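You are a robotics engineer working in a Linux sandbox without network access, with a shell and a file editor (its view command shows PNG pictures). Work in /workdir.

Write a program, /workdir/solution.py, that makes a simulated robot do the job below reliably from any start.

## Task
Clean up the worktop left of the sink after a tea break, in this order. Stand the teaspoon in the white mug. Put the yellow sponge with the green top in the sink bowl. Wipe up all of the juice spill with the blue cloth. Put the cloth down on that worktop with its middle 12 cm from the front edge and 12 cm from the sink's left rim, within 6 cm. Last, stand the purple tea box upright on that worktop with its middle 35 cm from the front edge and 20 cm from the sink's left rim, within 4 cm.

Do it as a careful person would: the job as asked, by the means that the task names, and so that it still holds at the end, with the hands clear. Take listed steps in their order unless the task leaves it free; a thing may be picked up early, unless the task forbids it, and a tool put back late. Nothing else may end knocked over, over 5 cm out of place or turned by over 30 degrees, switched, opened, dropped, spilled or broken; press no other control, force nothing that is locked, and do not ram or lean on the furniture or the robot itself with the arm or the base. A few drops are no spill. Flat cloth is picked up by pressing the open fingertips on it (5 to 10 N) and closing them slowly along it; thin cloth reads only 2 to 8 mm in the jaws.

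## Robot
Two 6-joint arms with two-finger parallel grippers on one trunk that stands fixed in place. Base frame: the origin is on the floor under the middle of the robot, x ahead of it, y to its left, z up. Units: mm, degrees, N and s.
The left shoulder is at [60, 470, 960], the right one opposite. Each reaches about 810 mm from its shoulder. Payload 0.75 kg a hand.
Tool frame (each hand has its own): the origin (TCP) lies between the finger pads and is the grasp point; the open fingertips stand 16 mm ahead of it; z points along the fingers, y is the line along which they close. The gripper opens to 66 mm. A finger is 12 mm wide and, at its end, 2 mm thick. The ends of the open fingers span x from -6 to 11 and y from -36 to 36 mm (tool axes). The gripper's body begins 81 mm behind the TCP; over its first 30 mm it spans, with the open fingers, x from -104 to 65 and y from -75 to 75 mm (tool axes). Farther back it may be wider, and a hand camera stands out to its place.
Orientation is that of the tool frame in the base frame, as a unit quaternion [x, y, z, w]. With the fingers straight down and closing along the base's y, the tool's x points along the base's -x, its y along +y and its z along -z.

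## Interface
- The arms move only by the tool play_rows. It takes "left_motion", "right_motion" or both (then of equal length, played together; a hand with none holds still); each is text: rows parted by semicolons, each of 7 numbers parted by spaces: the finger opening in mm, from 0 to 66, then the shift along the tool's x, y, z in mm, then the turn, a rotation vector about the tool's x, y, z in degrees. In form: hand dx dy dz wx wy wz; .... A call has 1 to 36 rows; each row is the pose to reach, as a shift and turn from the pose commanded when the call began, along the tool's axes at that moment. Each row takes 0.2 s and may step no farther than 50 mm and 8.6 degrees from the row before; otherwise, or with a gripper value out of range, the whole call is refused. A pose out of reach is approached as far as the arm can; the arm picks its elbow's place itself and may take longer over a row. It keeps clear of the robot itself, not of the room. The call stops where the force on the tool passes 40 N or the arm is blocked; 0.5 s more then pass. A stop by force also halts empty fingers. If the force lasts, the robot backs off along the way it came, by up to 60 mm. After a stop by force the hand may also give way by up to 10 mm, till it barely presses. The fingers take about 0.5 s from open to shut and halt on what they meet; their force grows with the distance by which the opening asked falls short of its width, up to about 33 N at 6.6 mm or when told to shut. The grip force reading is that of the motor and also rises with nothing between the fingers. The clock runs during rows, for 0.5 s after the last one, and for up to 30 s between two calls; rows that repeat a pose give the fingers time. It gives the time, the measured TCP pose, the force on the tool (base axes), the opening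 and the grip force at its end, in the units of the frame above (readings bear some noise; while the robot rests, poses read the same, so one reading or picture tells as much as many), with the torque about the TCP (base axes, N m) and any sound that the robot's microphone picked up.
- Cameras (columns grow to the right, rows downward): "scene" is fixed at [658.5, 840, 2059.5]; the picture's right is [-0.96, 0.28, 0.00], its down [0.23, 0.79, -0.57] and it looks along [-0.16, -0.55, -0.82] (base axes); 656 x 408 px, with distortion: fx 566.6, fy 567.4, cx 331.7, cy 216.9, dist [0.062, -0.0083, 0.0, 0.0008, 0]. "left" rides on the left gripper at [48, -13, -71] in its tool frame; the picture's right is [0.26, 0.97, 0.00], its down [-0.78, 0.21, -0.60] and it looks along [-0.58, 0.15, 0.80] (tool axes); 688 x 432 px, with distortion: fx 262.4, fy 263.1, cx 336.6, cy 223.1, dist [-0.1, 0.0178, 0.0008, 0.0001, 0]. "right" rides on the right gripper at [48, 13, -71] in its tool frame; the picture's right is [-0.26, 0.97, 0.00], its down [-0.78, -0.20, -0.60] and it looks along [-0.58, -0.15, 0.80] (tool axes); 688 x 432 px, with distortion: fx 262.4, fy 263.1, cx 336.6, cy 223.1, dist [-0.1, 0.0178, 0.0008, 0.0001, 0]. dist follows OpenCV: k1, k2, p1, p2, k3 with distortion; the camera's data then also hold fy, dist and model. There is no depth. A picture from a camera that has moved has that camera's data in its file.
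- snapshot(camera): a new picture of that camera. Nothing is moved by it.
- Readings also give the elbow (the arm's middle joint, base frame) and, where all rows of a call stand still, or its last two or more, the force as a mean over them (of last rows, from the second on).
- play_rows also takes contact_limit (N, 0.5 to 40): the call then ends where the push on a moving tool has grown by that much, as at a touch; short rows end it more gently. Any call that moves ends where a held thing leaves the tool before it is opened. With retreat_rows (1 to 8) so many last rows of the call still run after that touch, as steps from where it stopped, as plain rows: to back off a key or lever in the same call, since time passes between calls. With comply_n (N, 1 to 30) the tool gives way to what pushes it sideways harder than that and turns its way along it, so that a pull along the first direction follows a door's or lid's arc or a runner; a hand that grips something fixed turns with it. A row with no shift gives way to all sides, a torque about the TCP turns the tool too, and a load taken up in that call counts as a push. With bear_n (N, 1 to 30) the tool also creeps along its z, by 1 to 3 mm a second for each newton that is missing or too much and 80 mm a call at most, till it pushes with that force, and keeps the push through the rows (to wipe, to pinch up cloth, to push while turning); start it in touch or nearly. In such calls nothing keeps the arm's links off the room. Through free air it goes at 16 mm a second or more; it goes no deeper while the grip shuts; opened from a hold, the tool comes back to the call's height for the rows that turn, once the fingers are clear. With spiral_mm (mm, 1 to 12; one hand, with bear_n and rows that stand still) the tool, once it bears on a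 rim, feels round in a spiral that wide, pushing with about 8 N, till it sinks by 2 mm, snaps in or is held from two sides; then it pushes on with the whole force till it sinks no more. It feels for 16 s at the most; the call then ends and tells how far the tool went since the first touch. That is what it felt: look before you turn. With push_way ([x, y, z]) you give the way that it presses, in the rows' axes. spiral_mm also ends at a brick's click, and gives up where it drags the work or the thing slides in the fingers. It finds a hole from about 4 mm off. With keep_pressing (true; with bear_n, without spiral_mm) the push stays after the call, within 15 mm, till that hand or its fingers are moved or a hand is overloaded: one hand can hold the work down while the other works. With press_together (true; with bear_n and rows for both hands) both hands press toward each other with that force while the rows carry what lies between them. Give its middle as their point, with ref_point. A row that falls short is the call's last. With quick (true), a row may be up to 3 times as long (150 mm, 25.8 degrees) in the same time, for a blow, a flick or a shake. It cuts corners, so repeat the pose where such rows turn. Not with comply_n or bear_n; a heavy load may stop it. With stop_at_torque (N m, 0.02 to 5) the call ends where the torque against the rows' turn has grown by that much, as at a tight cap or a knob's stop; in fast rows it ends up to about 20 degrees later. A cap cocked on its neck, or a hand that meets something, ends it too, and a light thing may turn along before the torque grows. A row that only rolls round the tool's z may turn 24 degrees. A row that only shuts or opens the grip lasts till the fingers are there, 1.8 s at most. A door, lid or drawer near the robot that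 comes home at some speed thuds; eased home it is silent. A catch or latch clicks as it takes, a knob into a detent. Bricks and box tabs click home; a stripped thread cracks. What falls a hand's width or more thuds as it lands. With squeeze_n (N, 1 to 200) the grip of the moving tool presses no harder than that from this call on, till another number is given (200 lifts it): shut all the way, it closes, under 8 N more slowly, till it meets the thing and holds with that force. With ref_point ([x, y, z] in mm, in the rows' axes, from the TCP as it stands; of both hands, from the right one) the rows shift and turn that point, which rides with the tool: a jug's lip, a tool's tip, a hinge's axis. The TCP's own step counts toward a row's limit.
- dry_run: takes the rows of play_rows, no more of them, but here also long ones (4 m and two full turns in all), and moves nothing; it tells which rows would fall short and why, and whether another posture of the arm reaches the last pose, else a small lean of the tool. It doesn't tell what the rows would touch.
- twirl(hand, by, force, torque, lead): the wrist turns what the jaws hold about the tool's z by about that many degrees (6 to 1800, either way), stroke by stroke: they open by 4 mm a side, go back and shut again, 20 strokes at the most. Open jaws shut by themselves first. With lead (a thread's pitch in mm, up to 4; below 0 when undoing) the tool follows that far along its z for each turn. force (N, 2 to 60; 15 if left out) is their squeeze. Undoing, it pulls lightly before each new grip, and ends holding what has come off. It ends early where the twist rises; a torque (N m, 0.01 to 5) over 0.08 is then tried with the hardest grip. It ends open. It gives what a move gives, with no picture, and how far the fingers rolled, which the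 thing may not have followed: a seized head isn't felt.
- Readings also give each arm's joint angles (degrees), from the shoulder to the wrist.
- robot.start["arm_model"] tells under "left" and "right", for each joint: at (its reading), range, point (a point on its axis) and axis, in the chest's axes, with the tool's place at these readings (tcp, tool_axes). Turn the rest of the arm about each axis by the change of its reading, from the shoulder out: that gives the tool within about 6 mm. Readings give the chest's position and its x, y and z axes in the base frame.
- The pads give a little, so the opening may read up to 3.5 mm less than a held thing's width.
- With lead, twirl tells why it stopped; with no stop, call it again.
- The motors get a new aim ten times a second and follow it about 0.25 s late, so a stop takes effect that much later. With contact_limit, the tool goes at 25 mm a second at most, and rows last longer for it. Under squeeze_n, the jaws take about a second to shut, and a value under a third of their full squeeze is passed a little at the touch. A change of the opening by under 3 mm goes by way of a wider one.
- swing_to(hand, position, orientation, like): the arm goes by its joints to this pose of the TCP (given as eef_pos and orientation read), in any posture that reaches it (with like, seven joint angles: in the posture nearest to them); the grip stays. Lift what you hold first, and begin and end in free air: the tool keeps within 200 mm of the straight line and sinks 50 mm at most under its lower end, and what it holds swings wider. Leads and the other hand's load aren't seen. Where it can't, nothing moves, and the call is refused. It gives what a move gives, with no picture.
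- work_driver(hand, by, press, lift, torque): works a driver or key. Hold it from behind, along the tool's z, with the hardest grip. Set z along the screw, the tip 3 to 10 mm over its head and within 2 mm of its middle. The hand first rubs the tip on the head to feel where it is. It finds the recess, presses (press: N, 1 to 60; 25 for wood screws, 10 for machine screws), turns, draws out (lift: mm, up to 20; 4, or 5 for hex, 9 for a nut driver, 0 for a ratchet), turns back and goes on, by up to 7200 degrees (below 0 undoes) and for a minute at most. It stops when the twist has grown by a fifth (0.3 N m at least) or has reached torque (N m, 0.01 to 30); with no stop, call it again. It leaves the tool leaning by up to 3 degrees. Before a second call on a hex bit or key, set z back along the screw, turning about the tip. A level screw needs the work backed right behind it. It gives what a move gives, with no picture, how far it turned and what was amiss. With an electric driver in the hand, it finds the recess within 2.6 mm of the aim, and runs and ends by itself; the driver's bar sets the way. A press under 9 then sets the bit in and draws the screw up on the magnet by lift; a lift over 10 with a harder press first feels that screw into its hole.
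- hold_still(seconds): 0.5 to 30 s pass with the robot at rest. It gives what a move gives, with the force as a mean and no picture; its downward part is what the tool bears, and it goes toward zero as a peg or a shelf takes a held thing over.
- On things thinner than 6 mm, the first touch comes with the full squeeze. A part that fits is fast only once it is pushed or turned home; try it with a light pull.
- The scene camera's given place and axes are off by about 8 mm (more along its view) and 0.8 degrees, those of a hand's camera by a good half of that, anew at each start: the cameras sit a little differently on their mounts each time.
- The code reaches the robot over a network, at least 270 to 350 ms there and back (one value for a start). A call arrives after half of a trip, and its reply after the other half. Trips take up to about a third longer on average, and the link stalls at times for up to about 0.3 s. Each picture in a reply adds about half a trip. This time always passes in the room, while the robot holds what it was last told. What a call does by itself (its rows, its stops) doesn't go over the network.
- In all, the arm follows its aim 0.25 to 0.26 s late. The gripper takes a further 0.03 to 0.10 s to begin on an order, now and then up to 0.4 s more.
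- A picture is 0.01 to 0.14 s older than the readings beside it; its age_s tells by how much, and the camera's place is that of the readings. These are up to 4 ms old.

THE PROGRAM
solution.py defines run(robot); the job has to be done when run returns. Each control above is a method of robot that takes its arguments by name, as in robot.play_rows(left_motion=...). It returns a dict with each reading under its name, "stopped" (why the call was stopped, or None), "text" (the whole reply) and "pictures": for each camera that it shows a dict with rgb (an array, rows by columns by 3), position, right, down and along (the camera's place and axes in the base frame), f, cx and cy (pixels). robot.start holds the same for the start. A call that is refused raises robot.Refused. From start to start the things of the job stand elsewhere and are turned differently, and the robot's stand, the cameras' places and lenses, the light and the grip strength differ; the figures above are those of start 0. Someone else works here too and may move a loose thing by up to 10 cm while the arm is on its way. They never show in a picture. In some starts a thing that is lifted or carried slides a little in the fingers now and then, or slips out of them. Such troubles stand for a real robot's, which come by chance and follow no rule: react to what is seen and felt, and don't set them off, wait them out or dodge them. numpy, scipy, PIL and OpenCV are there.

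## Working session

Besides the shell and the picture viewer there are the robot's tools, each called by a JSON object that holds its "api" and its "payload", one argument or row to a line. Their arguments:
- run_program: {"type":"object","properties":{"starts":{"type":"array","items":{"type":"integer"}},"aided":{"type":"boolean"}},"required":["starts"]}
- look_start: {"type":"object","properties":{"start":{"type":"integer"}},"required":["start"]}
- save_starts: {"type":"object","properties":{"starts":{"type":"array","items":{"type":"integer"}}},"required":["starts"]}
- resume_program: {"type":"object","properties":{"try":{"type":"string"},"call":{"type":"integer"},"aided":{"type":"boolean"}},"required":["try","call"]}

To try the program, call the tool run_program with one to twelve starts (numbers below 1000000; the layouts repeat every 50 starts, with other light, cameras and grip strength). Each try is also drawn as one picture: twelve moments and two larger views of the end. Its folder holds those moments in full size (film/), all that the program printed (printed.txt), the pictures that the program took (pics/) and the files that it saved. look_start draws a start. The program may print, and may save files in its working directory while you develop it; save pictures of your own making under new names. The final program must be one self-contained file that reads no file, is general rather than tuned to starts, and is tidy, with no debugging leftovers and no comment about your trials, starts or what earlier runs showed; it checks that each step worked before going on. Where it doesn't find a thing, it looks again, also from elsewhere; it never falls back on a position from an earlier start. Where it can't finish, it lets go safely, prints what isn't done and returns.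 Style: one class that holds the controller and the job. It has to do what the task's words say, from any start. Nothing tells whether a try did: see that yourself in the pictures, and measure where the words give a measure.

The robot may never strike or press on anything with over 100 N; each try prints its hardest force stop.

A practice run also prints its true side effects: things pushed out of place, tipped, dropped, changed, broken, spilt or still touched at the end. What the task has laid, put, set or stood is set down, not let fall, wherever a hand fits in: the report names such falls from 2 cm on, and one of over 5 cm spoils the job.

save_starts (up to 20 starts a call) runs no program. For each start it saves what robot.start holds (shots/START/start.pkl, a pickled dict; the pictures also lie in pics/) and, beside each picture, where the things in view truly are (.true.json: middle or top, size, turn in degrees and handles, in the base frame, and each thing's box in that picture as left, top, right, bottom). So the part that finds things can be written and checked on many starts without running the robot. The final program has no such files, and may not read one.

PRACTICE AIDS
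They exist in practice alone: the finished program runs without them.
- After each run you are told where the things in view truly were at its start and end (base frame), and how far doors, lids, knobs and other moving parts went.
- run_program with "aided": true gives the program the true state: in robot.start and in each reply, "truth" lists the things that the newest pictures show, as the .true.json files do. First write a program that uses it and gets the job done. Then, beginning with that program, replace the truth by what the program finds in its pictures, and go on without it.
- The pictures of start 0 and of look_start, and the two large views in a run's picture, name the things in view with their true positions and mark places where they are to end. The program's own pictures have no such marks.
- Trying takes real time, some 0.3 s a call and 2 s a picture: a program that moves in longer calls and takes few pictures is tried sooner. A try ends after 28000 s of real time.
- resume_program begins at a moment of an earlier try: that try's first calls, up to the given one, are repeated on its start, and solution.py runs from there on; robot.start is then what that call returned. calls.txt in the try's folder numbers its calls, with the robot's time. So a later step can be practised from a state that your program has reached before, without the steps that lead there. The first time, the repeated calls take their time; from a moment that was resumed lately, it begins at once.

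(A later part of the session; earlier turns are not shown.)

{"api": "run_program", "payload": {
  "starts": [20,21,22,23,24,25,26,27,28,29,30,31]
}}

```text
start 20: the program ran to its end; ended at 399 s after 213 calls; force stops 0; side effects: none; picture: runs/029_start20/film.png
truly, at the start (base frame, mm): teaspoon middle [499.0, 161.0, 857.0], turned -96.0 degrees; mug white top [596.0, 335.0, 857.0], turned 157.0 degrees; sponge middle [323.0, 23.0, 866.0]; sink bowl top [626.0, -267.0, 712.0], turned -90.0 degrees; blue cloth middle [344.0, -153.0, 856.0], its own corners [[295.0, -40.0, 851.0], [297.0, -58.0, 860.0], [311.0, -43.0, 857.0], [309.0, -48.0, 855.0]], 27% lying open; left worktop top [638.0, 580.0, 850.0], turned -90.0 degrees; tea box middle [418.0, 215.0, 889.0], turned 83.0 degrees; mug middle [580.0, 342.0, 897.0], turned 157.0 degrees
truly, at the end (base frame, mm): teaspoon middle [615.0, 336.0, 919.0], turned 180.0 degrees; sponge middle [557.0, -211.0, 725.0]; sink bowl top [626.0, -267.0, 712.0], turned -90.0 degrees; blue cloth middle [411.0, 66.0, 865.0], its own corners [[323.0, -15.0, 867.0], [331.0, 4.0, 884.0], [315.0, 10.0, 881.0], [321.0, 11.0, 879.0]], 23% lying open; left worktop top [638.0, 580.0, 850.0], turned -90.0 degrees; tea box middle [635.0, 147.0, 889.0], turned -15.0 degrees; mug middle [580.0, 342.0, 897.0], turned 157.0 degrees
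truly, parts that move: tap spout turns from 0 (shut) to 100 (open) degrees: 0 at the start, 0 to 0 on the way, 0 at the end; tap lever turns from 0 (shut) to 24 (open) degrees: -0 at the start, -0 to -0 on the way, -0 at the end
The job is done.

start 21: the program ran to its end; ended at 770 s after 438 calls; force stops 0; side effects: none; picture: runs/029_start21/film.png
truly, at the start (base frame, mm): teaspoon middle [573.0, 154.0, 857.0], turned 6.0 degrees; mug white top [575.0, 381.0, 857.0], turned -159.0 degrees; sponge middle [350.0, -29.0, 866.0]; sink bowl top [625.0, -317.0, 712.0], turned -90.0 degrees; blue cloth middle [344.0, -203.0, 856.0], its own corners [[295.0, -90.0, 851.0], [297.0, -108.0, 860.0], [311.0, -93.0, 857.0], [309.0, -98.0, 855.0]], 27% lying open; tea box middle [423.0, 123.0, 889.0], turned -75.0 degrees; sink plug middle [588.0, 830.0, 873.0], turned -90.0 degrees; dish brush middle [593.0, 1015.0, 870.0], turned -85.0 degrees
truly, at the end (base frame, mm): sponge middle [556.0, -266.0, 725.0]; sink bowl top [625.0, -317.0, 712.0], turned -90.0 degrees; blue cloth middle [403.0, -4.0, 872.0], its own corners [[359.0, 43.0, 853.0], [361.0, -78.0, 851.0], [365.0, -17.0, 851.0], [374.0, 12.0, 852.0]], 16% lying open; tea box middle [633.0, 100.0, 889.0], turned -33.0 degrees; mug middle [558.0, 374.0, 897.0], turned -159.0 degrees
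truly, parts that move: tap lever turns from 0 (shut) to 24 (open) degrees: -0 at the start, -0 to -0 on the way, -0 at the end; left sink cupboard door turns from 0 (shut) to 105 (open) degrees: 0 at the start, 0 to 0 on the way, 0 at the end; tap spout turns from 0 (shut) to 100 (open) degrees: 0 at the start, 0 to 0 on the way, 0 at the end
put the cloth down: the cloth does not lie at its place
put the cloth down: the cloth does not lie at its place
stand the tea box at its place: the left arm was stopped: stopped in row 17 (left hand): the held thing left the tool; the commanded pose is now the measured one
The job is done.

start 22: the program ran to its end; ended at 386 s after 206 calls; force stops 0; side effects: none; picture: runs/029_start22/film.png
truly, at the start (base frame, mm): teaspoon middle [473.0, 114.0, 857.0], turned -163.0 degrees; mug white top [578.0, 306.0, 857.0], turned 27.0 degrees; sponge middle [385.0, -37.0, 866.0]; sink bowl top [625.0, -317.0, 712.0], turned -90.0 degrees; blue cloth middle [344.0, -203.0, 856.0], its own corners [[295.0, -90.0, 851.0], [297.0, -108.0, 860.0], [311.0, -93.0, 857.0], [309.0, -98.0, 855.0]], 27% lying open; tea box middle [320.0, 134.0, 889.0], turned 77.0 degrees; mug middle [594.0, 314.0, 897.0], turned 27.0 degrees
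truly, at the end (base frame, mm): teaspoon middle [598.0, 300.0, 920.0], turned 159.0 degrees; mug white top [578.0, 306.0, 857.0], turned 27.0 degrees; sponge middle [559.0, -265.0, 725.0]; sink bowl top [625.0, -317.0, 712.0], turned -90.0 degrees; blue cloth middle [406.0, 19.0, 867.0], its own corners [[412.0, 131.0, 864.0], [449.0, 110.0, 885.0], [467.0, 111.0, 882.0], [457.0, 110.0, 880.0]], 21% lying open; tea box middle [633.0, 104.0, 889.0], turned 147.0 degrees; mug middle [594.0, 314.0, 897.0], turned 27.0 degrees
truly, parts that move: tap lever turns from 0 (shut) to 24 (open) degrees: -0 at the start, -0 to -0 on the way, -0 at the end; tap spout turns from 0 (shut) to 100 (open) degrees: 0 at the start, 0 to 0 on the way, 0 at the end
The job is done.

start 23: the program ran to its end; ended at 401 s after 212 calls; force stops 0; side effects: none; picture: runs/029_start23/film.png
truly, at the start (base frame, mm): teaspoon middle [488.0, 146.0, 857.0], turned 66.0 degrees; sponge middle [408.0, -24.0, 866.0]; sink bowl top [625.0, -317.0, 712.0], turned -90.0 degrees; blue cloth middle [344.0, -203.0, 856.0], its own corners [[295.0, -90.0, 851.0], [297.0, -108.0, 860.0], [311.0, -93.0, 857.0], [309.0, -98.0, 855.0]], 27% lying open; tea box middle [319.0, 170.0, 889.0], turned -90.0 degrees; mug middle [521.0, 340.0, 897.0], turned -63.0 degrees
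truly, at the end (base frame, mm): mug white top [513.0, 356.0, 857.0], turned -63.0 degrees; sponge middle [558.0, -259.0, 725.0]; sink bowl top [625.0, -317.0, 712.0], turned -90.0 degrees; blue cloth middle [413.0, 7.0, 866.0], its own corners [[329.0, -64.0, 854.0], [331.0, -48.0, 890.0], [318.0, -47.0, 886.0], [331.0, -54.0, 884.0]], 20% lying open; tea box middle [635.0, 98.0, 889.0], turned -34.0 degrees; mug middle [521.0, 340.0, 897.0], turned -63.0 degrees
truly, parts that move: tap lever turns from 0 (shut) to 24 (open) degrees: -0 at the start, -0 to -0 on the way, -0 at the end; left sink cupboard door turns from 0 (shut) to 105 (open) degrees: 0 at the start, 0 to 0 on the way, 0 at the end; tap spout turns from 0 (shut) to 100 (open) degrees: 0 at the start, 0 to 0 on the way, 0 at the end
The job is done.

start 24: the program ran to its end; ended at 402 s after 218 calls; force stops 0; side effects: none; picture: runs/029_start24/film.png
truly, at the start (base frame, mm): teaspoon middle [501.0, 127.0, 857.0], turned -101.0 degrees; mug white top [610.0, 362.0, 857.0], turned 26.0 degrees; sponge middle [401.0, -34.0, 866.0]; sink bowl top [625.0, -317.0, 712.0], turned -90.0 degrees; blue cloth middle [344.0, -203.0, 856.0], its own corners [[295.0, -90.0, 851.0], [297.0, -108.0, 860.0], [311.0, -93.0, 857.0], [309.0, -98.0, 855.0]], 27% lying open; tea box middle [375.0, 168.0, 889.0], turned 8.0 degrees; mug middle [626.0, 370.0, 897.0], turned 26.0 degrees
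truly, at the end (base frame, mm): mug white top [610.0, 362.0, 857.0], turned 26.0 degrees; sponge middle [556.0, -262.0, 725.0]; sink bowl top [625.0, -317.0, 712.0], turned -90.0 degrees; blue cloth middle [405.0, 8.0, 866.0], its own corners [[298.0, -13.0, 852.0], [307.0, -8.0, 889.0], [295.0, 2.0, 887.0], [302.0, -7.0, 884.0]], 21% lying open; tea box middle [636.0, 100.0, 889.0], turned -33.0 degrees; mug middle [626.0, 370.0, 897.0], turned 26.0 degrees
truly, parts that move: towel dispenser cover turns from 0 (shut) to 80 (open) degrees: 0 at the start, 0 to 0 on the way, 0 at the end; tap lever turns from 0 (shut) to 24 (open) degrees: -0 at the start, -0 to -0 on the way, -0 at the end; tap spout turns from 0 (shut) to 100 (open) degrees: 0 at the start, 0 to 0 on the way, 0 at the end
The job is done.

start 25: the program ran to its end; ended at 386 s after 211 calls; force stops 0; side effects: none; picture: runs/029_start25/film.png
truly, at the start (base frame, mm): teaspoon middle [500.0, 131.0, 857.0], turned -167.0 degrees; mug white top [471.0, 295.0, 857.0], turned -11.0 degrees; sponge middle [417.0, -39.0, 866.0]; sink bowl top [625.0, -317.0, 712.0], turned -90.0 degrees; blue cloth middle [344.0, -203.0, 856.0], its own corners [[295.0, -90.0, 851.0], [297.0, -108.0, 860.0], [311.0, -93.0, 857.0], [309.0, -98.0, 855.0]], 27% lying open; left worktop top [638.0, 530.0, 850.0], turned -90.0 degrees; tea box middle [360.0, 103.0, 889.0], turned -101.0 degrees; mug middle [489.0, 291.0, 897.0], turned -11.0 degrees
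truly, at the end (base frame, mm): teaspoon middle [484.0, 285.0, 918.0], turned 144.0 degrees; sponge middle [557.0, -260.0, 725.0]; sink bowl top [625.0, -317.0, 712.0], turned -90.0 degrees; blue cloth middle [411.0, -5.0, 865.0], its own corners [[425.0, 106.0, 858.0], [440.0, 90.0, 887.0], [455.0, 96.0, 885.0], [446.0, 94.0, 883.0]], 21% lying open; left worktop top [638.0, 530.0, 850.0], turned -90.0 degrees; tea box middle [634.0, 96.0, 889.0], turned -34.0 degrees; mug middle [488.0, 291.0, 897.0], turned -13.0 degrees
truly, parts that move: tap lever turns from 0 (shut) to 24 (open) degrees: -0 at the start, -0 to -0 on the way, -0 at the end; left sink cupboard door turns from 0 (shut) to 105 (open) degrees: 0 at the start, 0 to 0 on the way, 0 at the end; tap spout turns from 0 (shut) to 100 (open) degrees: 0 at the start, 0 to 0 on the way, 0 at the end
The job is done.

start 26: the program ran to its end; ended at 398 s after 216 calls; force stops 0; side effects: none; picture: runs/029_start26/film.png
truly, at the start (base frame, mm): teaspoon middle [411.0, 143.0, 857.0], turned 94.0 degrees; sponge middle [377.0, 20.0, 866.0]; sink bowl top [626.0, -317.0, 712.0], turned -90.0 degrees; blue cloth middle [344.0, -203.0, 856.0], its own corners [[295.0, -90.0, 851.0], [297.0, -108.0, 860.0], [311.0, -93.0, 857.0], [309.0, -98.0, 855.0]], 27% lying open; tea box middle [324.0, 150.0, 889.0], turned 82.0 degrees; mug middle [534.0, 277.0, 897.0], turned -109.0 degrees
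truly, at the end (base frame, mm): teaspoon middle [561.0, 286.0, 921.0], turned 157.0 degrees; sponge middle [557.0, -261.0, 725.0]; sink bowl top [626.0, -317.0, 712.0], turned -90.0 degrees; blue cloth middle [407.0, 24.0, 866.0], its own corners [[398.0, 135.0, 862.0], [431.0, 120.0, 894.0], [436.0, 126.0, 889.0], [427.0, 123.0, 887.0]], 22% lying open; tea box middle [635.0, 98.0, 889.0], turned -33.0 degrees; mug middle [534.0, 277.0, 897.0], turned -109.0 degrees
truly, parts that move: tap lever turns from 0 (shut) to 24 (open) degrees: -0 at the start, -0 to -0 on the way, -0 at the end; tap spout turns from 0 (shut) to 100 (open) degrees: 0 at the start, 0 to 0 on the way, 0 at the end
The job is done.

start 27: the program ran to its end; ended at 400 s after 215 calls; force stops 0; side effects: none; picture: runs/029_start27/film.png
truly, at the start (base frame, mm): teaspoon middle [484.0, 142.0, 857.0], turned 55.0 degrees; mug white top [580.0, 308.0, 857.0], turned 26.0 degrees; sponge middle [330.0, 44.0, 866.0]; sink bowl top [626.0, -317.0, 712.0], turned -90.0 degrees; blue cloth middle [344.0, -203.0, 856.0], its own corners [[295.0, -90.0, 851.0], [297.0, -108.0, 860.0], [311.0, -93.0, 857.0], [309.0, -98.0, 855.0]], 27% lying open; left worktop top [638.0, 530.0, 850.0], turned -90.0 degrees; tea box middle [335.0, 161.0, 889.0], turned 1.0 degrees; mug middle [596.0, 316.0, 897.0], turned 26.0 degrees
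truly, at the end (base frame, mm): teaspoon middle [600.0, 303.0, 920.0], turned 161.0 degrees; mug white top [580.0, 308.0, 857.0], turned 26.0 degrees; sponge middle [564.0, -275.0, 725.0]; sink bowl top [626.0, -317.0, 712.0], turned -90.0 degrees; blue cloth middle [410.0, 14.0, 865.0], its own corners [[314.0, -41.0, 852.0], [315.0, -22.0, 883.0], [302.0, -15.0, 873.0], [310.0, -22.0, 874.0]], 21% lying open; left worktop top [638.0, 530.0, 850.0], turned -90.0 degrees; tea box middle [635.0, 100.0, 889.0], turned -34.0 degrees; mug middle [596.0, 316.0, 897.0], turned 26.0 degrees
truly, parts that move: tap lever turns from 0 (shut) to 24 (open) degrees: -0 at the start, -0 to -0 on the way, -0 at the end; tap spout turns from 0 (shut) to 100 (open) degrees: 0 at the start, 0 to 0 on the way, 0 at the end
The job is done.

start 28: the program ran to its end; ended at 433 s after 241 calls; force stops 0; side effects: none; picture: runs/029_start28/film.png
truly, at the start (base frame, mm): teaspoon middle [506.0, 137.0, 857.0], turned -176.0 degrees; mug white top [411.0, 342.0, 857.0], turned -143.0 degrees; sponge middle [402.0, 18.0, 866.0]; sink bowl top [625.0, -317.0, 712.0], turned -90.0 degrees; blue cloth middle [344.0, -203.0, 856.0], its own corners [[295.0, -90.0, 851.0], [297.0, -108.0, 860.0], [311.0, -93.0, 857.0], [309.0, -98.0, 855.0]], 27% lying open; tea box middle [353.0, 157.0, 889.0], turned -95.0 degrees; sink plug middle [582.0, 830.0, 873.0], turned -90.0 degrees; dish brush middle [587.0, 1015.0, 870.0], turned -85.0 degrees
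truly, at the end (base frame, mm): sponge middle [556.0, -260.0, 725.0]; sink bowl top [625.0, -317.0, 712.0], turned -90.0 degrees; blue cloth middle [413.0, 11.0, 863.0], its own corners [[312.0, -42.0, 851.0], [323.0, -36.0, 863.0], [308.0, -24.0, 863.0], [315.0, -29.0, 860.0]], 22% lying open; left worktop top [638.0, 530.0, 850.0], turned -90.0 degrees; tea box middle [633.0, 102.0, 889.0], turned 148.0 degrees; mug middle [397.0, 331.0, 897.0], turned -143.0 degrees
truly, parts that move: tap lever turns from 0 (shut) to 24 (open) degrees: -0 at the start, -0 to -0 on the way, -0 at the end; left sink cupboard door turns from 0 (shut) to 105 (open) degrees: 0 at the start, 0 to 0 on the way, 0 at the end; tap spout turns from 0 (shut) to 100 (open) degrees: 0 at the start, 0 to 0 on the way, 0 at the end
The job is done.

start 29: the program ran to its end; ended at 387 s after 216 calls; force stops 0; side effects: none; picture: runs/029_start29/film.png
truly, at the start (base frame, mm): teaspoon middle [480.0, 205.0, 857.0], turned -35.0 degrees; mug white top [629.0, 374.0, 857.0], turned -83.0 degrees; sponge middle [469.0, 38.0, 866.0]; sink bowl top [625.0, -267.0, 712.0], turned -90.0 degrees; blue cloth middle [344.0, -153.0, 856.0], its own corners [[295.0, -40.0, 851.0], [297.0, -58.0, 860.0], [311.0, -43.0, 857.0], [309.0, -48.0, 855.0]], 27% lying open; left worktop top [638.0, 580.0, 850.0], turned -90.0 degrees; tea box middle [331.0, 201.0, 889.0], turned -66.0 degrees; mug middle [631.0, 356.0, 897.0], turned -83.0 degrees
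truly, at the end (base frame, mm): teaspoon middle [646.0, 364.0, 919.0], turned 141.0 degrees; mug white top [629.0, 374.0, 857.0], turned -83.0 degrees; sponge middle [556.0, -211.0, 725.0]; sink bowl top [625.0, -267.0, 712.0], turned -90.0 degrees; blue cloth middle [436.0, 61.0, 859.0], its own corners [[392.0, -55.0, 851.0], [393.0, -34.0, 858.0], [375.0, -35.0, 855.0], [383.0, -36.0, 854.0]], 26% lying open; left worktop top [638.0, 580.0, 850.0], turned -90.0 degrees; tea box middle [636.0, 151.0, 889.0], turned -29.0 degrees
truly, parts that move: tap lever turns from 0 (shut) to 24 (open) degrees: -0 at the start, -0 to -0 on the way, -0 at the end; left sink cupboard door turns from 0 (shut) to 105 (open) degrees: 0 at the start, 0 to 0 on the way, 0 at the end; tap spout turns from 0 (shut) to 100 (open) degrees: 0 at the start, 0 to 0 on the way, 0 at the end
The job is done.

start 30: the program ran to its end; ended at 528 s after 281 calls; force stops 0; side effects: none; picture: runs/029_start30/film.png
truly, at the start (base frame, mm): teaspoon middle [462.0, 156.0, 857.0], turned -43.0 degrees; sponge middle [429.0, 24.0, 866.0]; sink bowl top [625.0, -317.0, 712.0], turned -90.0 degrees; blue cloth middle [344.0, -203.0, 856.0], its own corners [[295.0, -90.0, 851.0], [297.0, -108.0, 860.0], [311.0, -93.0, 857.0], [309.0, -98.0, 855.0]], 27% lying open; tea box middle [332.0, 170.0, 889.0], turned -90.0 degrees; mug middle [505.0, 375.0, 897.0], turned -133.0 degrees
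truly, at the end (base frame, mm): teaspoon middle [534.0, 383.0, 919.0], turned 173.0 degrees; sponge middle [557.0, -270.0, 725.0]; sink bowl top [625.0, -317.0, 712.0], turned -90.0 degrees; blue cloth middle [421.0, 4.0, 861.0], its own corners [[329.0, -78.0, 851.0], [337.0, -56.0, 864.0], [322.0, -52.0, 861.0], [330.0, -57.0, 858.0]], 25% lying open; tea box middle [636.0, 97.0, 889.0], turned -33.0 degrees; mug middle [505.0, 375.0, 897.0], turned -133.0 degrees
truly, parts that move: tap lever turns from 0 (shut) to 24 (open) degrees: -0 at the start, -0 to -0 on the way, -0 at the end; left sink cupboard door turns from 0 (shut) to 105 (open) degrees: 0 at the start, 0 to 0 on the way, 0 at the end; tap spout turns from 0 (shut) to 100 (open) degrees: 0 at the start, 0 to 0 on the way, 0 at the end
stand the teaspoon in the mug: the left arm was stopped: stopped in row 14 (left hand): the held thing left the tool; the commanded pose is now the measured one
The job is done.

start 31: the program ran to its end; ended at 420 s after 220 calls; force stops 0; side effects: none; picture: runs/029_start31/film.png
truly, at the start (base frame, mm): teaspoon middle [488.0, 206.0, 857.0], turned 139.0 degrees; mug white top [572.0, 379.0, 857.0], turned -97.0 degrees; sponge middle [434.0, 17.0, 866.0]; sink bowl top [625.0, -267.0, 712.0], turned -90.0 degrees; blue cloth middle [344.0, -153.0, 856.0], its own corners [[295.0, -40.0, 851.0], [297.0, -58.0, 860.0], [311.0, -43.0, 857.0], [309.0, -48.0, 855.0]], 27% lying open; tea box middle [358.0, 185.0, 889.0], turned -89.0 degrees; mug middle [570.0, 361.0, 897.0], turned -97.0 degrees
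truly, at the end (base frame, mm): teaspoon middle [592.0, 373.0, 920.0], turned 169.0 degrees; mug white top [572.0, 379.0, 857.0], turned -97.0 degrees; sponge middle [549.0, -289.0, 724.0]; sink bowl top [625.0, -267.0, 712.0], turned -90.0 degrees; blue cloth middle [423.0, 52.0, 866.0], its own corners [[396.0, -49.0, 851.0], [374.0, -34.0, 876.0], [356.0, -35.0, 870.0], [372.0, -36.0, 869.0]], 21% lying open; tea box middle [633.0, 149.0, 889.0], turned 151.0 degrees; mug middle [570.0, 361.0, 897.0], turned -97.0 degrees
truly, parts that move: tap spout turns from 0 (shut) to 100 (open) degrees: 0 at the start, 0 to 0 on the way, 0 at the end; tap lever turns from 0 (shut) to 24 (open) degrees: -0 at the start, -0 to -0 on the way, -0 at the end
The job is done.
```

```bash
cd /workdir && ls runs/029_start21 runs/029_start21/film && ls runs/029_start21/pics | wc -l && ls runs/029_start21/pics | tail -20; cat dev/mont.py; cat dev/spill.py
```

```text
runs/029_start21:
calls.txt
film
film.png
pics
printed.txt
solution.py

runs/029_start21/film:
00_0s.png
01_27s.png
02_73s.png
03_97s.png
04_146s.png
05_183s.png
06_254s.png
07_321s.png
08_448s.png
09_557s.png
10_723s.png
11_770s.png
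198
434_left.json
434_left.png
436_left.json
436_left.png
438_left.json
438_left.png
440_left.json
440_left.png
442_left.json
442_left.png
444_left.json
444_left.png
446_left.json
446_left.png
448_left.json
448_left.png
452_left.json
452_left.png
487_left.json
487_left.png
import sys,cv2,numpy as np
def mont(files,cols,out,scale=1.0,labels=None):
    ims=[cv2.imread(f) if isinstance(f,str) else f for f in files]
    ims=[cv2.resize(i,None,fx=scale,fy=scale,interpolation=cv2.INTER_AREA if scale<1 else cv2.INTER_CUBIC) for i in ims]
    h=max(i.shape[0] for i in ims);w=max(i.shape[1] for i in ims)
    rows=(len(ims)+cols-1)//cols
    M=np.zeros((rows*h,cols*w,3),np.uint8)
    for k,i in enumerate(ims):
        i=i.copy()
        lab=labels[k] if labels else (files[k][-40:] if isinstance(files[k],str) else str(k))
        cv2.putText(i,str(lab),(4,14),0,0.45,(0,255,255),1)
        M[k//cols*h:k//cols*h+i.shape[0],k%cols*w:k%cols*w+i.shape[1]]=i
    cv2.imwrite(out,M)
if __name__=='__main__':
    mont(sys.argv[4:],int(sys.argv[2]),sys.argv[1],float(sys.argv[3]))
# rectified crops of the spill area over time: RUN ...
from ld import *
from core import *
rows=[]
for run in sys.argv[1:]:
    c,r=rload(run); mid=c.spot(311,138); G=np.dstack([*np.mgrid[mid[0]+100:mid[0]-100:-1.,mid[1]+110:mid[1]-110:-1.],np.zeros((200,220))+850])[:200,:220]
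    I=[i for i,x in enumerate(r.L) if x[0]=='snapshot']; S=[]
    w=[int(l.split()[0]) for l in open(f'/workdir/runs/{run}/notes.txt') if ' wipe ' in l]
    for i in [I[7]]+[i for i in I if w and i>w[0]]:
        v=c.at(i); px=c.project(v,G).astype(np.float32); seen=cv2.remap(np.float32(c.colours(v)!=HIDDEN),px,None,1)
        if seen[60:140,60:160].mean()<.5 or len(S)>7: continue
        j=i
        while 'time_s' not in r.L[j][2]: j-=1
        im=g(cv2.remap(v['rgb'],px,None,2),1); cv2.putText(im,'%s %d %s t%.0f'%(run.split('start')[1],i,v['hand'][0],r.L[j][2]['time_s']),(2,12),0,.45,(0,0,255)); S.append(im)
    rows.append(np.hstack(S+[S[0]*0]*(8-len(S))))
cv2.imwrite('/workdir/v/a.jpg',np.vstack(rows))
```

View /workdir/runs/029_start21/film.png

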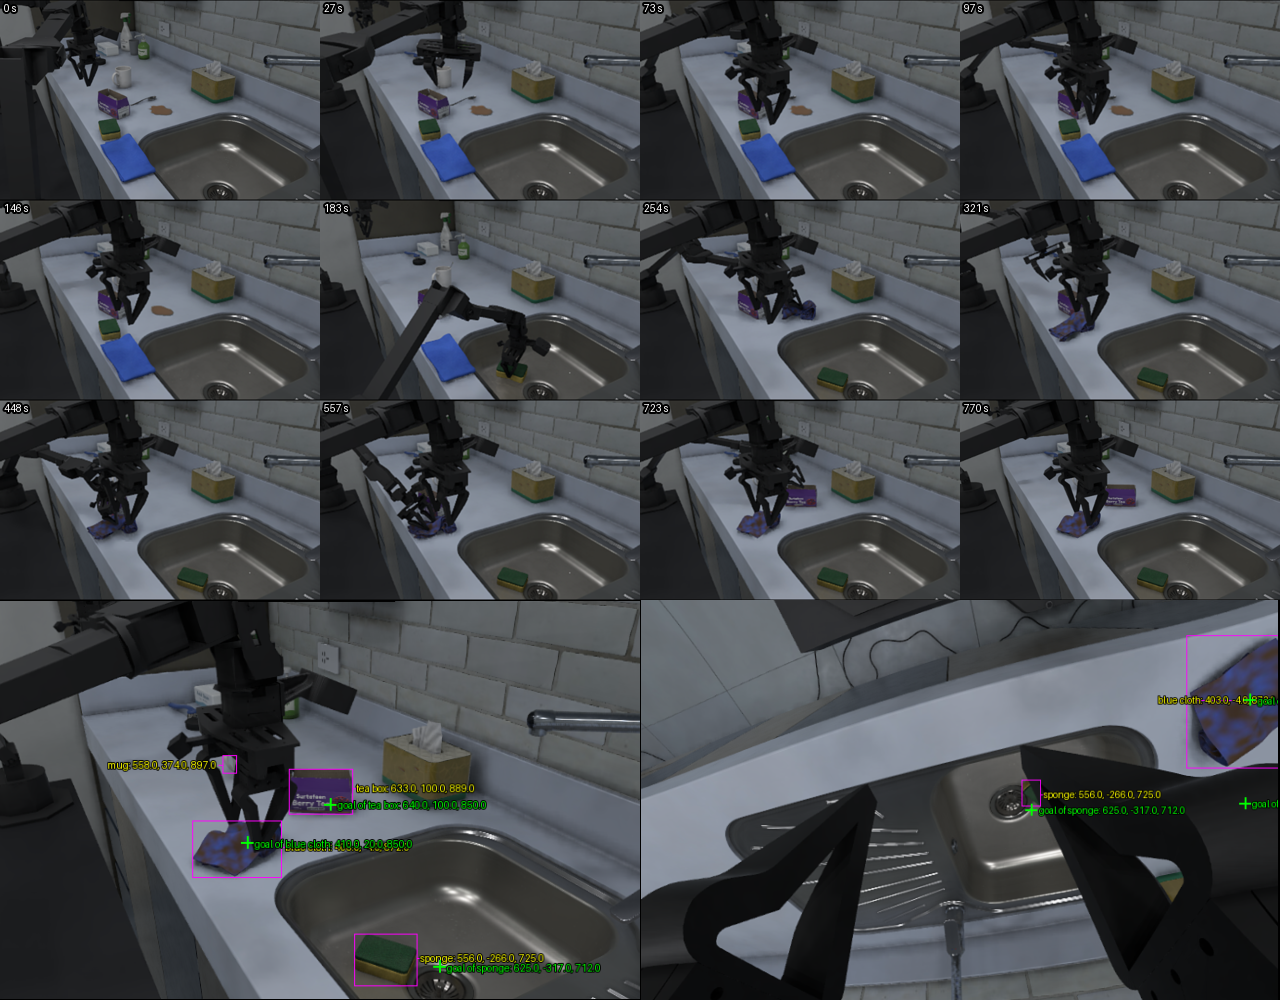

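```bash
cd /workdir && sed -n 480,930p solution.py
```

```text
        eye, axes = camera or (view["eye"], view["axes"])
        local = (points - eye) @ axes
        depth = np.maximum(local[..., 2], 1e-3)
        x, y = local[..., 0] / depth, local[..., 1] / depth
        k1, k2, p1, p2, k3 = view.get("dist", np.zeros(5))
        r2 = np.minimum(x * x + y * y, 9.0)
        radial = 1 + r2 * (k1 + r2 * (k2 + r2 * k3))
        u = view["f"] * (x * radial + 2 * p1 * x * y + p2 * (r2 + 2 * x * x)) + view["cx"]
        v = view.get("fy", view["f"]) * (y * radial + p1 * (r2 + 2 * y * y) + 2 * p2 * x * y) + view["cy"]
        return np.where((r2 < 9.0)[..., None], np.stack([u, v], -1), -1e4)

    @staticmethod
    def rays(view, pixels):
        """Unit rays of pixels, in the camera's axes."""
        lens = np.array([[view["f"], 0, view["cx"]], [0, view.get("fy", view["f"]), view["cy"]], [0, 0, 1]])
        flat = cv2.undistortPointsIter(np.asarray(pixels, float).reshape(-1, 1, 2), lens,
                                       np.array(view.get("dist", np.zeros(5)), float), None, None, (3, 50, 1e-6))
        rays = np.c_[flat.reshape(-1, 2), np.ones(len(flat))]
        return rays / np.linalg.norm(rays, axis=1, keepdims=True)

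    # --------------------------------------------------------------- calibration

    def survey(self):
        """Looks at the worktop from several sides with either hand, and from other places at each new attempt."""
        self.views, whims = [], np.random.default_rng(self.attempt)
        for hand in ("right", "left"):
            self.park(OTHER[hand])
            for stand in SURVEY[hand]:
                change = min(self.attempt, 2) * whims.uniform(-1, 1, 6) * [15, 20, 0, 10, 0, 0]
                x, y, z, heading, outward, sideways = stand + change
                bearing = self.bearing(hand, (x, y))
                turn = self.turn(sideways * self.heading(bearing)) @ self.attitude(heading, outward, bearing)
                self.travel(hand, self.lifted(hand, (x, y, z), turn, z), turn, step=40)
                self.views.append(self.look(hand))

    def find_fingers(self, hand):
        """A picture in which only the open fingers are dark; stores where they hide the view."""
        light = np.percentile([v["rgb"].max(2) for v in self.views if v["hand"] == hand], 80, axis=0)
        dark = ndimage.binary_opening(light < 0.42 * np.percentile(light, 80), iterations=2)
        labels = ndimage.label(dark)[0]
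        self.fingers[hand] = ndimage.binary_dilation(dark & np.isin(labels, labels[-3]), iterations=5)
        return ndimage.gaussian_filter(light, 0.7)

    def match_views(self):
        """Pairs of views and their rays that show the same feature."""
        sift, found = cv2.SIFT_create(0, 3, 0.008, 12), []
        for view in self.views:
            grey = (255 * (cv2.cvtColor(view["rgb"], cv2.COLOR_RGB2GRAY) / 255) ** 0.6).astype(np.uint8)
            keys = [k for k in sift.detect(grey, (~self.fingers[view["hand"]]).astype(np.uint8)) if k.size < 14]
            keys, marks = sift.compute(grey, keys)
            found.append((self.rays(view, np.array([k.pt for k in keys]) - 0.25),
                          np.sqrt(marks / marks.sum(1, keepdims=True))))
        pairs, rays = [], []
        for i, (rays_i, marks_i) in enumerate(found):
            for j, (rays_j, marks_j) in enumerate(found[:i]):
                distance = np.sqrt(np.maximum(2 - 2 * marks_i @ marks_j.T, 0))
                best, (first, second) = distance.argmin(1), np.partition(distance, 1, axis=1)[:, :2].T
                good = (first < 0.75 * second) & (distance.argmin(0)[best] == np.arange(len(best)))
                pairs += [(i, j)] * good.sum()
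                rays.append(np.stack([rays_i[good], rays_j[best[good]]], 1))
        return np.array(pairs), np.concatenate(rays)

    def finger_outline(self, hand, light, reach):
        """Points on the fingers' edges, the pixels where they show and the edges' normals there."""
        share = np.linspace(0, 1, 8)[:, None, None]
        points = (FINGER_EDGES[:, 0] + share * (FINGER_EDGES[:, 1] - FINGER_EDGES[:, 0])).reshape(-1, 3)
        along = np.tile(FINGER_EDGES[:, 1] - FINGER_EDGES[:, 0], (8, 1))
        points, along = np.r_[points, points * [1, -1, 1]], np.r_[along, along * [-1, 1, -1]]
        view, camera = self.robot.start["pictures"][hand], self.true_mount(hand, self.offset[hand])
        pixels = self.project(view, points, camera)
        normals = (self.project(view, points + 0.01 * along, camera) - pixels)[:, ::-1] * [-1, 1]
        normals /= np.linalg.norm(normals, axis=1, keepdims=True)
        steps = np.arange(-reach, reach, 0.1)
        lines = pixels[:, None] + steps[:, None] * normals[:, None]
        slope = np.gradient(ndimage.map_coordinates(light, [lines[..., 1], lines[..., 0]]), axis=1)
        return points, pixels + steps[slope.argmax(1), None] * normals, normals

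    def calibrate(self):
        """Fits the joints' offsets and the cameras' mounts so that all views and the fingers agree."""
        light = {hand: self.find_fingers(hand) for hand in HANDS}
        pairs, rays = self.match_views()
        own = {hand: np.array([v["hand"] == hand for v in self.views]) for hand in HANDS}
        motors = np.array([v["motors"] for v in self.views])
        spread = np.tile(OFFSET_SPREAD, 2)

        def mismatch(offsets):
            eyes, axes = np.zeros((len(motors), 3)), np.zeros((len(motors), 3, 3))
            for hand, offset in zip(HANDS, offsets.reshape(2, -1)):
                eyes[own[hand]], axes[own[hand]] = self.camera_pose(hand, motors[own[hand]], offset)
            sight = np.einsum("nkij,nkj->nki", axes[pairs], rays)
            normals = np.cross((eyes[pairs[:, 1]] - eyes[pairs[:, 0]])[:, None], sight)
            return self.views[0]["f"] * (normals[:, 0] * sight[:, 1]).sum(1) / np.linalg.norm(normals, axis=(1, 2))

        def errors(offsets, outlines, tolerance):
            parts = [mismatch(offsets)]
            for hand, offset, (points, pixels, normals) in zip(HANDS, offsets.reshape(2, -1), outlines):
                shown = self.project(self.robot.start["pictures"][hand], points, self.true_mount(hand, offset))
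                parts.append(((shown - pixels) * normals).sum(1))
            misses = np.concatenate(parts) / tolerance
            return np.r_[tolerance * np.sign(misses) * np.sqrt(np.log1p(misses ** 2)), offsets / spread]

        offsets = np.zeros(len(spread))
        for reach, tolerance in ((35, 6.0), (15, 2.0), (4, 0.7)):
            outlines = [self.finger_outline(hand, light[hand], reach) for hand in HANDS]
            offsets = least_squares(errors, offsets, x_scale=spread, max_nfev=30, args=(outlines, tolerance)).x
            self.offset = dict(zip(HANDS, offsets.reshape(2, -1)))
        if (np.abs(mismatch(offsets)) < 1.5).sum() < 150:
            self.offset = {hand: np.zeros(15) for hand in HANDS}
            raise RuntimeError("the views of the hand cameras do not agree")
        self.apply_offsets()

    def apply_offsets(self):
        for view in self.views:
            view["eye"], view["axes"] = self.camera_pose(view["hand"], view["motors"], self.offset[view["hand"]])
        self.attitudes = {hand: self.pose(hand)[1] for hand in HANDS}

    def level_arms(self):
        """Mends each arm's height, so that its views of the flat spill agree best at the height of the worktop."""
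        heights = np.arange(-8.0, 9.0)
        for hand in HANDS:
            views, blurs = [view for view in self.views if view["hand"] == hand], []
            for height in heights:
                share = np.nan_to_num(self.share(views, [JUICE, BROWN], height))[self.soiled]
                blurs.append((share * (1 - share)).sum() / (share.sum() + 1) + 1e-4 * height ** 2)
            self.offset[hand][14] -= heights[np.argmin(blurs)]
        self.apply_offsets()

    # ---------------------------------------------------------------- perception

    def flat(self, view, picture, height=0.0):
        """What a picture shows of each cell of the grid, at a height over the worktop."""
        pixels = self.project(view, GRID + (self.top + height) * UP).astype(np.float32)
        return cv2.remap(picture.astype(np.float32), pixels, None, cv2.INTER_LINEAR)

    def outline(self, view, pieces, camera=None):
        """The pixels that convex pieces cover."""
        covered = np.zeros(view["rgb"].shape[:2], np.uint8)
        for piece in pieces:
            pixels = self.project(view, piece, camera)
            pixels = pixels[pixels[:, 0] > -5e3]
            if len(pixels) > 2:
                cv2.fillConvexPoly(covered, cv2.convexHull(np.int32(16 * pixels)), 1, shift=4)
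        return covered

    @staticmethod
    def tints(view):
        """Brightness, redness and blueness of each pixel, as logarithms."""
        red, green, blue = cv2.split(np.log(cv2.GaussianBlur(view["rgb"].astype(np.float32), (0, 0), 0.8) + 4))
        return np.dstack([green, red - green, blue - green])

    def learn_casts(self):
        """Takes the worktop's tint in each camera as its white."""
        middle = (np.abs(GRID[..., 0] - 560) < 180) & (np.abs(GRID[..., 1] - 300) < 300)
        for hand in HANDS:
            seen = np.concatenate([self.flat(v, self.tints(v))[middle] for v in self.views if v["hand"] == hand])
            self.cast[hand] = np.median(seen[seen[:, 0] > 4], axis=0)

    def colours(self, view):
        """What each pixel of a view shows."""
        if "colours" not in view:
            hand = view["hand"]
            light, red, blue = cv2.split(self.tints(view) - self.cast[hand])
            hue, strength = np.degrees(np.arctan2(blue, red)), np.hypot(red, blue)
            around = np.log(cv2.medianBlur(view["rgb"][..., 1].copy(), 25) + 4.0) - self.cast[hand][0]
            dark = cv2.morphologyEx(np.uint8((light < -1) & (strength < 0.2)), cv2.MORPH_OPEN, np.ones((17, 17)))
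            finger = np.concatenate([np.linspace(*ends, 4) for ends in zip(FINGER, FINGER[1:])])
            finger = np.hstack([finger[1:], finger[:-1]]) + [0, view["opening"] / 2, 0]
            dark |= self.outline(view, [*finger, *finger * [1, -1, 1]], self.true_mount(hand, self.offset[hand]))
            streak = (strength < 0.1) & (np.abs(light - around) > 0.15)
            colours = np.select(
                [cv2.dilate(dark, np.ones((7, 7))) > 0,
                 (strength > 0.28) & (hue > -148) & (hue < -122), (strength > 0.32) & (hue >= -122) & (hue < -66),
                 (strength > 0.36) & (hue >= -66) & (hue < -35), (strength > 0.2) & (hue >= -66) & (hue < -20),
                 (strength > 0.1) & (hue >= -20) & (hue < 85), (strength > 0.2) & (hue >= 85) & (hue < 140),
                 (red - blue > 0.06) & (hue > -85) & (hue < -20) | streak & (red - blue > 0.02),
                 streak, strength < 0.1],
                [HIDDEN, GREEN, YELLOW, JUICE, BROWN, PURPLE, BLUE, GREY, STREAK, BARE], HIDDEN).astype(np.uint8)
            # Juice blotches the cloth purple and brown.
            near_blue = cv2.GaussianBlur(np.float32(colours == BLUE), (0, 0), 14) > 0.04
            colours[near_blue & np.isin(colours, [PURPLE, BROWN, JUICE])] = BLUE
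            view["colours"] = colours
        return view["colours"]

    def share(self, views, colours, height=0.0):
        """For each cell, the share of the views that show it in these colours; NaN where none shows it."""
        shown = sum(self.flat(view, np.isin(self.colours(view), colours), height) for view in views)
        seen = sum(self.flat(view, self.colours(view) != HIDDEN, height) for view in views)
        return np.where(seen > 0.5, shown / np.maximum(seen, 0.5), np.nan)

    def find_worktop(self):
        """Finds the worktop's front edge and the corner that it makes with the line of the sink's left rim."""
        rise = seen = 0
        for view in self.views:
            light = self.flat(view, np.where(self.fingers[view["hand"]], np.nan, self.tints(view)[..., 0]))
            step = np.gradient(np.where(ndimage.binary_erosion(light > 1), light, np.nan), axis=0)
            rise, seen = rise + np.clip(np.nan_to_num(step), -0.1, 0.1), seen + np.isfinite(step)
        edge, slope, y = np.meshgrid(np.arange(200, 480.0), np.arange(-0.2, 0.2, 0.004), np.arange(-450, 600, 10.0))
        lines = self.read(rise / (seen + 2), np.stack([edge + slope * y, y], -1)).sum(-1)
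        best = np.unravel_index(lines.argmax(), lines.shape)
        self.corner = np.array([edge[best][0], 0, self.top])
        self.worktop = self.turn(-np.degrees(np.arctan(slope[best][0])) * UP)
        depths, lefts = np.mgrid[-40:680.0, -350:250.0]
        steel = self.read(np.nan_to_num(self.share(self.views, [GREY])), self.spot(depths, lefts))
        rim = np.convolve(steel[270:480].mean(0), np.repeat([-1, 1], 60), "valid")
        if rim.max() < 35:
            raise RuntimeError("the sink's left rim is not to be seen")
        self.corner = self.spot(0, lefts[0, rim.argmax() + 60])
        across = steel[:, max(rim.argmax() - 140, 0):max(rim.argmax() - 80, 1)].mean(1)
        self.sink = depths[np.convolve(across, np.repeat([1, -1], 60), "valid")[:250].argmax() + 60, 0]

    @staticmethod
    def read(cells, places):
        """The values of a map of the grid at places."""
        index = (places[..., :2] - GRID[0, 0, :2]) / CELL
        return ndimage.map_coordinates(cells, np.moveaxis(index, -1, 0), order=1)

    @staticmethod
    def largest(cells):
        """The largest connected patch of these cells."""
        labels = ndimage.label(cells)[0]
        return labels == 1 + np.argmax(np.bincount(labels.ravel(), minlength=2)[1:])

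    def spot(self, depth, left, height=0.0):
        """The place that lies so far from the front edge, from the sink's left rim and over the worktop."""
        return self.corner + np.stack(np.broadcast_arrays(depth, left, height), -1) @ self.worktop.T

    def depth(self, places):
        """How far places lie behind the worktop's front edge."""
        return (places - self.corner) @ self.worktop[:, 0]

    def placed(self, pieces, pose):
        """The pieces of a thing at a pose: the x, y and z of its foot and its heading."""
        turn = self.turn(pose[3] * UP)
        return [piece @ turn.T + pose[:3] for piece in pieces]

    def pieces(self, but=None):
        """The convex pieces of all that is known to be on the worktop."""
        pieces = [piece for name, pose in self.places.items() if name != but
                  for piece in self.placed(self.shapes[name][0][1], pose)]
        if self.cloth is not None and but != "cloth":
            rim = self.cloth[ConvexHull(self.cloth[:, :2]).vertices]
            pieces.append(np.r_[rim, rim + 35 * UP])
        return pieces

    def evidence(self, view, name):
        """For each layer of a thing: 1 where a pixel speaks for it, below 0 where it speaks against it."""
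        colours = self.colours(view)
        unknown = cv2.dilate(self.outline(view, self.pieces(name)), np.ones((7, 7))) > 0
        if "doubtful" not in view:
            tiles = [self.spot(depth + np.array([0, 0, 50, 50]), left + np.array([0, 50, 0, 50]))
                     for depth in range(0, 600, 50) for left in range(-495, 800, 50) if left > 0 or depth < 90]
            fringe = cv2.morphologyEx(np.uint8(np.isin(colours, [JUICE, YELLOW])), cv2.MORPH_OPEN, np.ones((7, 7)))
            plain = self.outline(view, tiles) > cv2.dilate(fringe, np.ones((15, 15)))
            view["doubtful"] = np.isin(colours, [GREY, STREAK]) & ~plain
        layers = []
        for own, _ in self.shapes[name]:
            weights = np.full(10, -0.4, np.float32)
            weights[[HIDDEN, BLUE, BARE, STREAK]], weights[own] = (0, 0, -1, -1), 1
            layers.append(np.where(unknown | view["doubtful"] & (GREY in own), 0, weights[colours]))
        return [cv2.GaussianBlur(layer, (0, 0), 1.2) for layer in layers]

    def guesses(self, name, views, proofs, level, region):
        """A few rough poses at which the footprint of a thing covers most of its colours."""
        pieces = self.shapes[name][0][1]
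        height = max(piece[:, 2].max() for piece in pieces)
        heights = level - self.top + (np.array([0.15, 0.5, 0.95]) if height > 20 else np.array([0.9])) * height
        maps = np.array([[self.flat(view, proof[0], z) for z in heights] for view, proof in zip(views, proofs)])
        evidence = (maps.sum(0) / (np.abs(maps).sum(0) + 0.5)).mean(0)
        for heading in range(0, 360, 10):
            footprint = np.zeros((71 * 4, 71 * 4), np.float32)
            for piece in self.placed(pieces, np.array([0, 0, 0, heading])):
                cv2.fillConvexPoly(footprint, cv2.convexHull(np.int32(piece[:, 1::-1] * 4 / CELL + 142)), 1)
            footprint = cv2.resize(footprint, (71, 71), interpolation=cv2.INTER_AREA)
            kernel = cv2.GaussianBlur(footprint, (0, 0), 0.8) - 0.9 * cv2.GaussianBlur(footprint, (0, 0), 4)
            match = np.where(region, cv2.filter2D(evidence, -1, kernel), -np.inf)
            yield np.array([*GRID[np.unravel_index(match.argmax(), match.shape)][:2], level, heading])

    def support(self, name, pose, views, proofs):
        """How much of a thing the views show at a pose, and how well that agrees with its colours (-1 to 1)."""
        pieces = self.placed(self.shapes[name][0][1], pose)[:1 if name == "mug" else None]
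        points = np.concatenate([part * piece + (1 - part) * piece.mean(0) for piece in pieces for part in (0.3, 0.7)])
        votes = np.array([ndimage.map_coordinates(proof[0], self.project(view, points).T[::-1], order=1)
                          for view, proof in zip(views, proofs)])
        return (np.abs(votes).max(0) > 0.05).mean(), votes.sum() / (np.abs(votes).sum() + 1)

    def locate(self, name, views, near=None):
        """The pose at which the outline of a thing fits the views; None if they do not show it well."""
        if near is None:
            level, region = self.top, np.abs(self.depth(GRID) - 240) < 250
        else:
            level, region = near[2], np.linalg.norm(GRID[..., :2] - near[:2], axis=2) < 150
        proofs = [self.evidence(view, name) for view in views]
        others = [ConvexHull(piece).equations for piece in self.pieces(name)]

        def merit(pose):
            free = self.clearance(np.concatenate(self.placed(self.shapes[name][0][1], pose)), others)
            return free > -6, self.fit(name, pose, views, proofs)

        pose = max(self.guesses(name, views, proofs, level, region), key=merit)
        views, proofs = zip(*sorted(zip(views, proofs), key=lambda pair: self.fit(name, pose, *zip(pair)))[-5:])
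        pose = self.refine(name, pose, views, proofs)
        pose = max((pose + [0, 0, 0, by] for by in range(0, 360, 2)), key=merit)
        pose = self.refine(name, pose, views, proofs)
        shown, agreement = self.support(name, pose, views, proofs)
        return pose if shown > 0.6 and agreement > (0.45 if name == "spoon" else 0.65) else None

    def fit(self, name, pose, views, proofs):
        """The sum of the evidence within the outline of a thing."""
        total = 0.0
        for layer, (_, pieces) in enumerate(self.shapes[name]):
            pieces = self.placed(pieces, pose)
            for view, proof in zip(views, proofs):
                cover = self.outline(view, pieces)
                total += cv2.mean(proof[layer], cover)[0] * cv2.countNonZero(cover)
        return total

    def refine(self, name, pose, views, proofs):
        best = self.fit(name, pose, views, proofs)
        for size in (4, 2, 1, 0.5):
            while True:
                ways = np.r_[self.turn(pose[3] * UP).T[:2] @ np.eye(3, 4), [[0, 0, 0, 1]]]
                trials = pose + size * np.r_[ways, -ways]
                fits = [self.fit(name, trial, views, proofs) for trial in trials]
                if max(fits) <= best:
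                    break
                best, pose = max(fits), trials[np.argmax(fits)]
        return pose

    def find_cloth(self, views):
        """The places on the worktop that the cloth covers; None unless the views show nearly all of it."""
        blue = self.share(views, [BLUE], 12)
        cells = ndimage.binary_closing((blue > 0.5) & (GRID[..., 1] < 650), iterations=5)
        cells = self.largest(ndimage.binary_opening(ndimage.binary_fill_holes(cells), iterations=2))
        border = ndimage.binary_dilation(cells, iterations=2) & ~cells
        if cells.sum() * CELL ** 2 > 4000 and np.isnan(blue[border]).mean() < 0.25:
            return GRID[cells] + self.top * UP
        return None

    def find_juice(self, views, stains=(JUICE, BROWN)):
        """Notes where juice is left; what the views hide counts as it was."""
        covers = self.pieces() + [self.body(hand, [self.motors(hand)]) for hand in self.load]
        shown = seen = 0
        for view in views:
            colours = self.colours(view)
            cloth = cv2.morphologyEx(np.uint8(colours == BLUE), cv2.MORPH_CLOSE, np.ones((35, 35)))
            free = (cv2.dilate(self.outline(view, covers) | cloth, np.ones((13, 13))) == 0) & (colours != HIDDEN)
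            shown, seen = shown + self.flat(view, free & np.isin(colours, stains)), seen + self.flat(view, free)
        depth, left = np.moveaxis((GRID - self.corner) @ self.worktop[:, :2], -1, 0)
        cells = (shown > 0.6 * np.maximum(seen, 0.6)) & (depth > 15) & (depth < 490) & (left > 12) & (left < 600)
        if self.soiled is not None:
            self.spill = (cells | self.spill & (seen < 0.6)) & self.soiled
        elif self.largest(cells).sum() * CELL ** 2 > 400:
            self.soiled = ndimage.distance_transform_edt(~self.largest(cells)) * CELL < 70
            self.spill = cells & self.soiled
            self.level_arms()

    def fit_sponge(self, shape):
        """How well the look round agrees with the sponge lying in this way."""
        self.shapes["sponge"] = shape
        pose = self.locate("sponge", self.views)
        proofs = [self.evidence(view, "sponge") for view in self.views]
        return -np.inf if pose is None else self.fit("sponge", pose, self.views, proofs)

    def take_stock(self):
        """Looks round and finds everything that is still of concern."""
        self.survey()
        if not self.cast:
            self.calibrate()
            self.learn_casts()
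        if self.sink is None:
            self.find_worktop()
        self.places, self.cloth = {}, self.find_cloth(self.views)
        if self.attempt and "sponge" in self.wanted:
            self.shapes["sponge"] = max(THINGS["sponge"], SPONGE_ON_ITS_SIDE, key=self.fit_sponge)
        for name in self.wanted:
            pose = self.locate(name, self.views)
            if pose is not None:
                self.places[name] = pose
        self.find_juice(self.views)

    def where(self, name):
        if name not in self.places:
            raise RuntimeError(f"the {name} is not to be seen")
        return self.places[name]

    def glance(self, hand):
        """A new view; follows the things that it shows to have left their places."""
        view = self.look(hand)
        if hand in self.load:
            return view
        for name, pose in list(self.places.items()):
            shown, agreement = self.support(name, pose, [view], [self.evidence(view, name)])
            if name != "spoon" and shown > 0.5 and agreement < 0.3:
                pose = self.locate(name, [view], pose)
                if pose is None:
                    raise RuntimeError(f"the {name} has left its place")
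                self.places[name] = pose
        return view

    def behold(self, hand, place, turn, distance=130.0):
        """A view of a place from a distance along the fingers."""
        stand, obstacles = place - distance * turn[:, 2] + 15 * turn[:, 0], self.obstacles(hand)
        for height in stand[2] + np.arange(0, 160, 20):
            above = self.lifted(hand, stand, turn, height)
            if self.clearance(self.body(hand, [self.posture(hand, above, turn)]), obstacles) > 25:
                break
        self.travel(hand, above, turn)
        return self.glance(hand)

    def watch(self, place, stand):
        """A view of a place from the right hand, which stays clear of the left one."""
        heading = self.angle(place - stand)
        slope = np.degrees(np.arctan2(np.linalg.norm((place - stand)[:2]) + 80, stand[2] - place[2] + 15))
        turn = self.attitude(heading, min(slope - 12, 58))
        self.travel("right", self.lifted("right", stand, turn, stand[2]), turn)
        return self.glance("right")

    # ------------------------------------------------------------------ handling

    def holds(self, hand):
        return hand in self.load and self.width(hand) > GRIPS[self.load[hand]["name"]].least

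    def take(self, hand, name, points, home):
        """Notes what the shut fingers hold and where it came from."""
        place, turn = self.pose(hand)
        self.load[hand] = dict(name=name, points=(points - place) @ turn, foot=(home[:3] - place) @ turn,
                               place=place, turn=turn, home=home)
        if not self.holds(hand):
            raise RuntimeError(f"the fingers have missed the {name}")
        self.places.pop(name, None)

    def let_go(self, hand, opening=66.0):
        self.load.pop(hand, None)
        self.grip(hand, opening, 2, squeeze_n=200)

    def grasps(self, hand, part):
        """Ways to grip a part, as (cost, turn, places)."""
        pose = self.where(GRIPS[part].thing)
        options, axis = [], self.heading(pose[3])
        if part == "spoon":
            insertions = {}
            for flip, lean in product((0, 180), range(-30, 41, 10)):
                bowl = FINGERTIP + 82 * axis @ self.attitude(pose[3] + flip, lean, pose[3])
                insertions[flip, lean] = (self.plan_insertion(hand, bowl) or [70])[0]
            for (flip, lean), insertion in insertions.items():
                base = insertion - min(insertions.values())
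                base += 0.1 * abs(lean - 10) + 0.01 * min(lean, 0) ** 2 + (0 if flip else 3)
                # Skewed fingers turn the spoon into line, but fingers that lean sideways may roll it onto its edge.
                for along, side, skew in product((86, 78), (-6, 0, 6), (-10, 0, 10)):
                    turn = self.turn(side * axis) @ self.attitude(pose[3] + flip + skew, lean, pose[3] + skew)
                    cost = base + 0.25 * side ** 2 + 0.03 * skew ** 2 + 0.6 * (86 - along)
```

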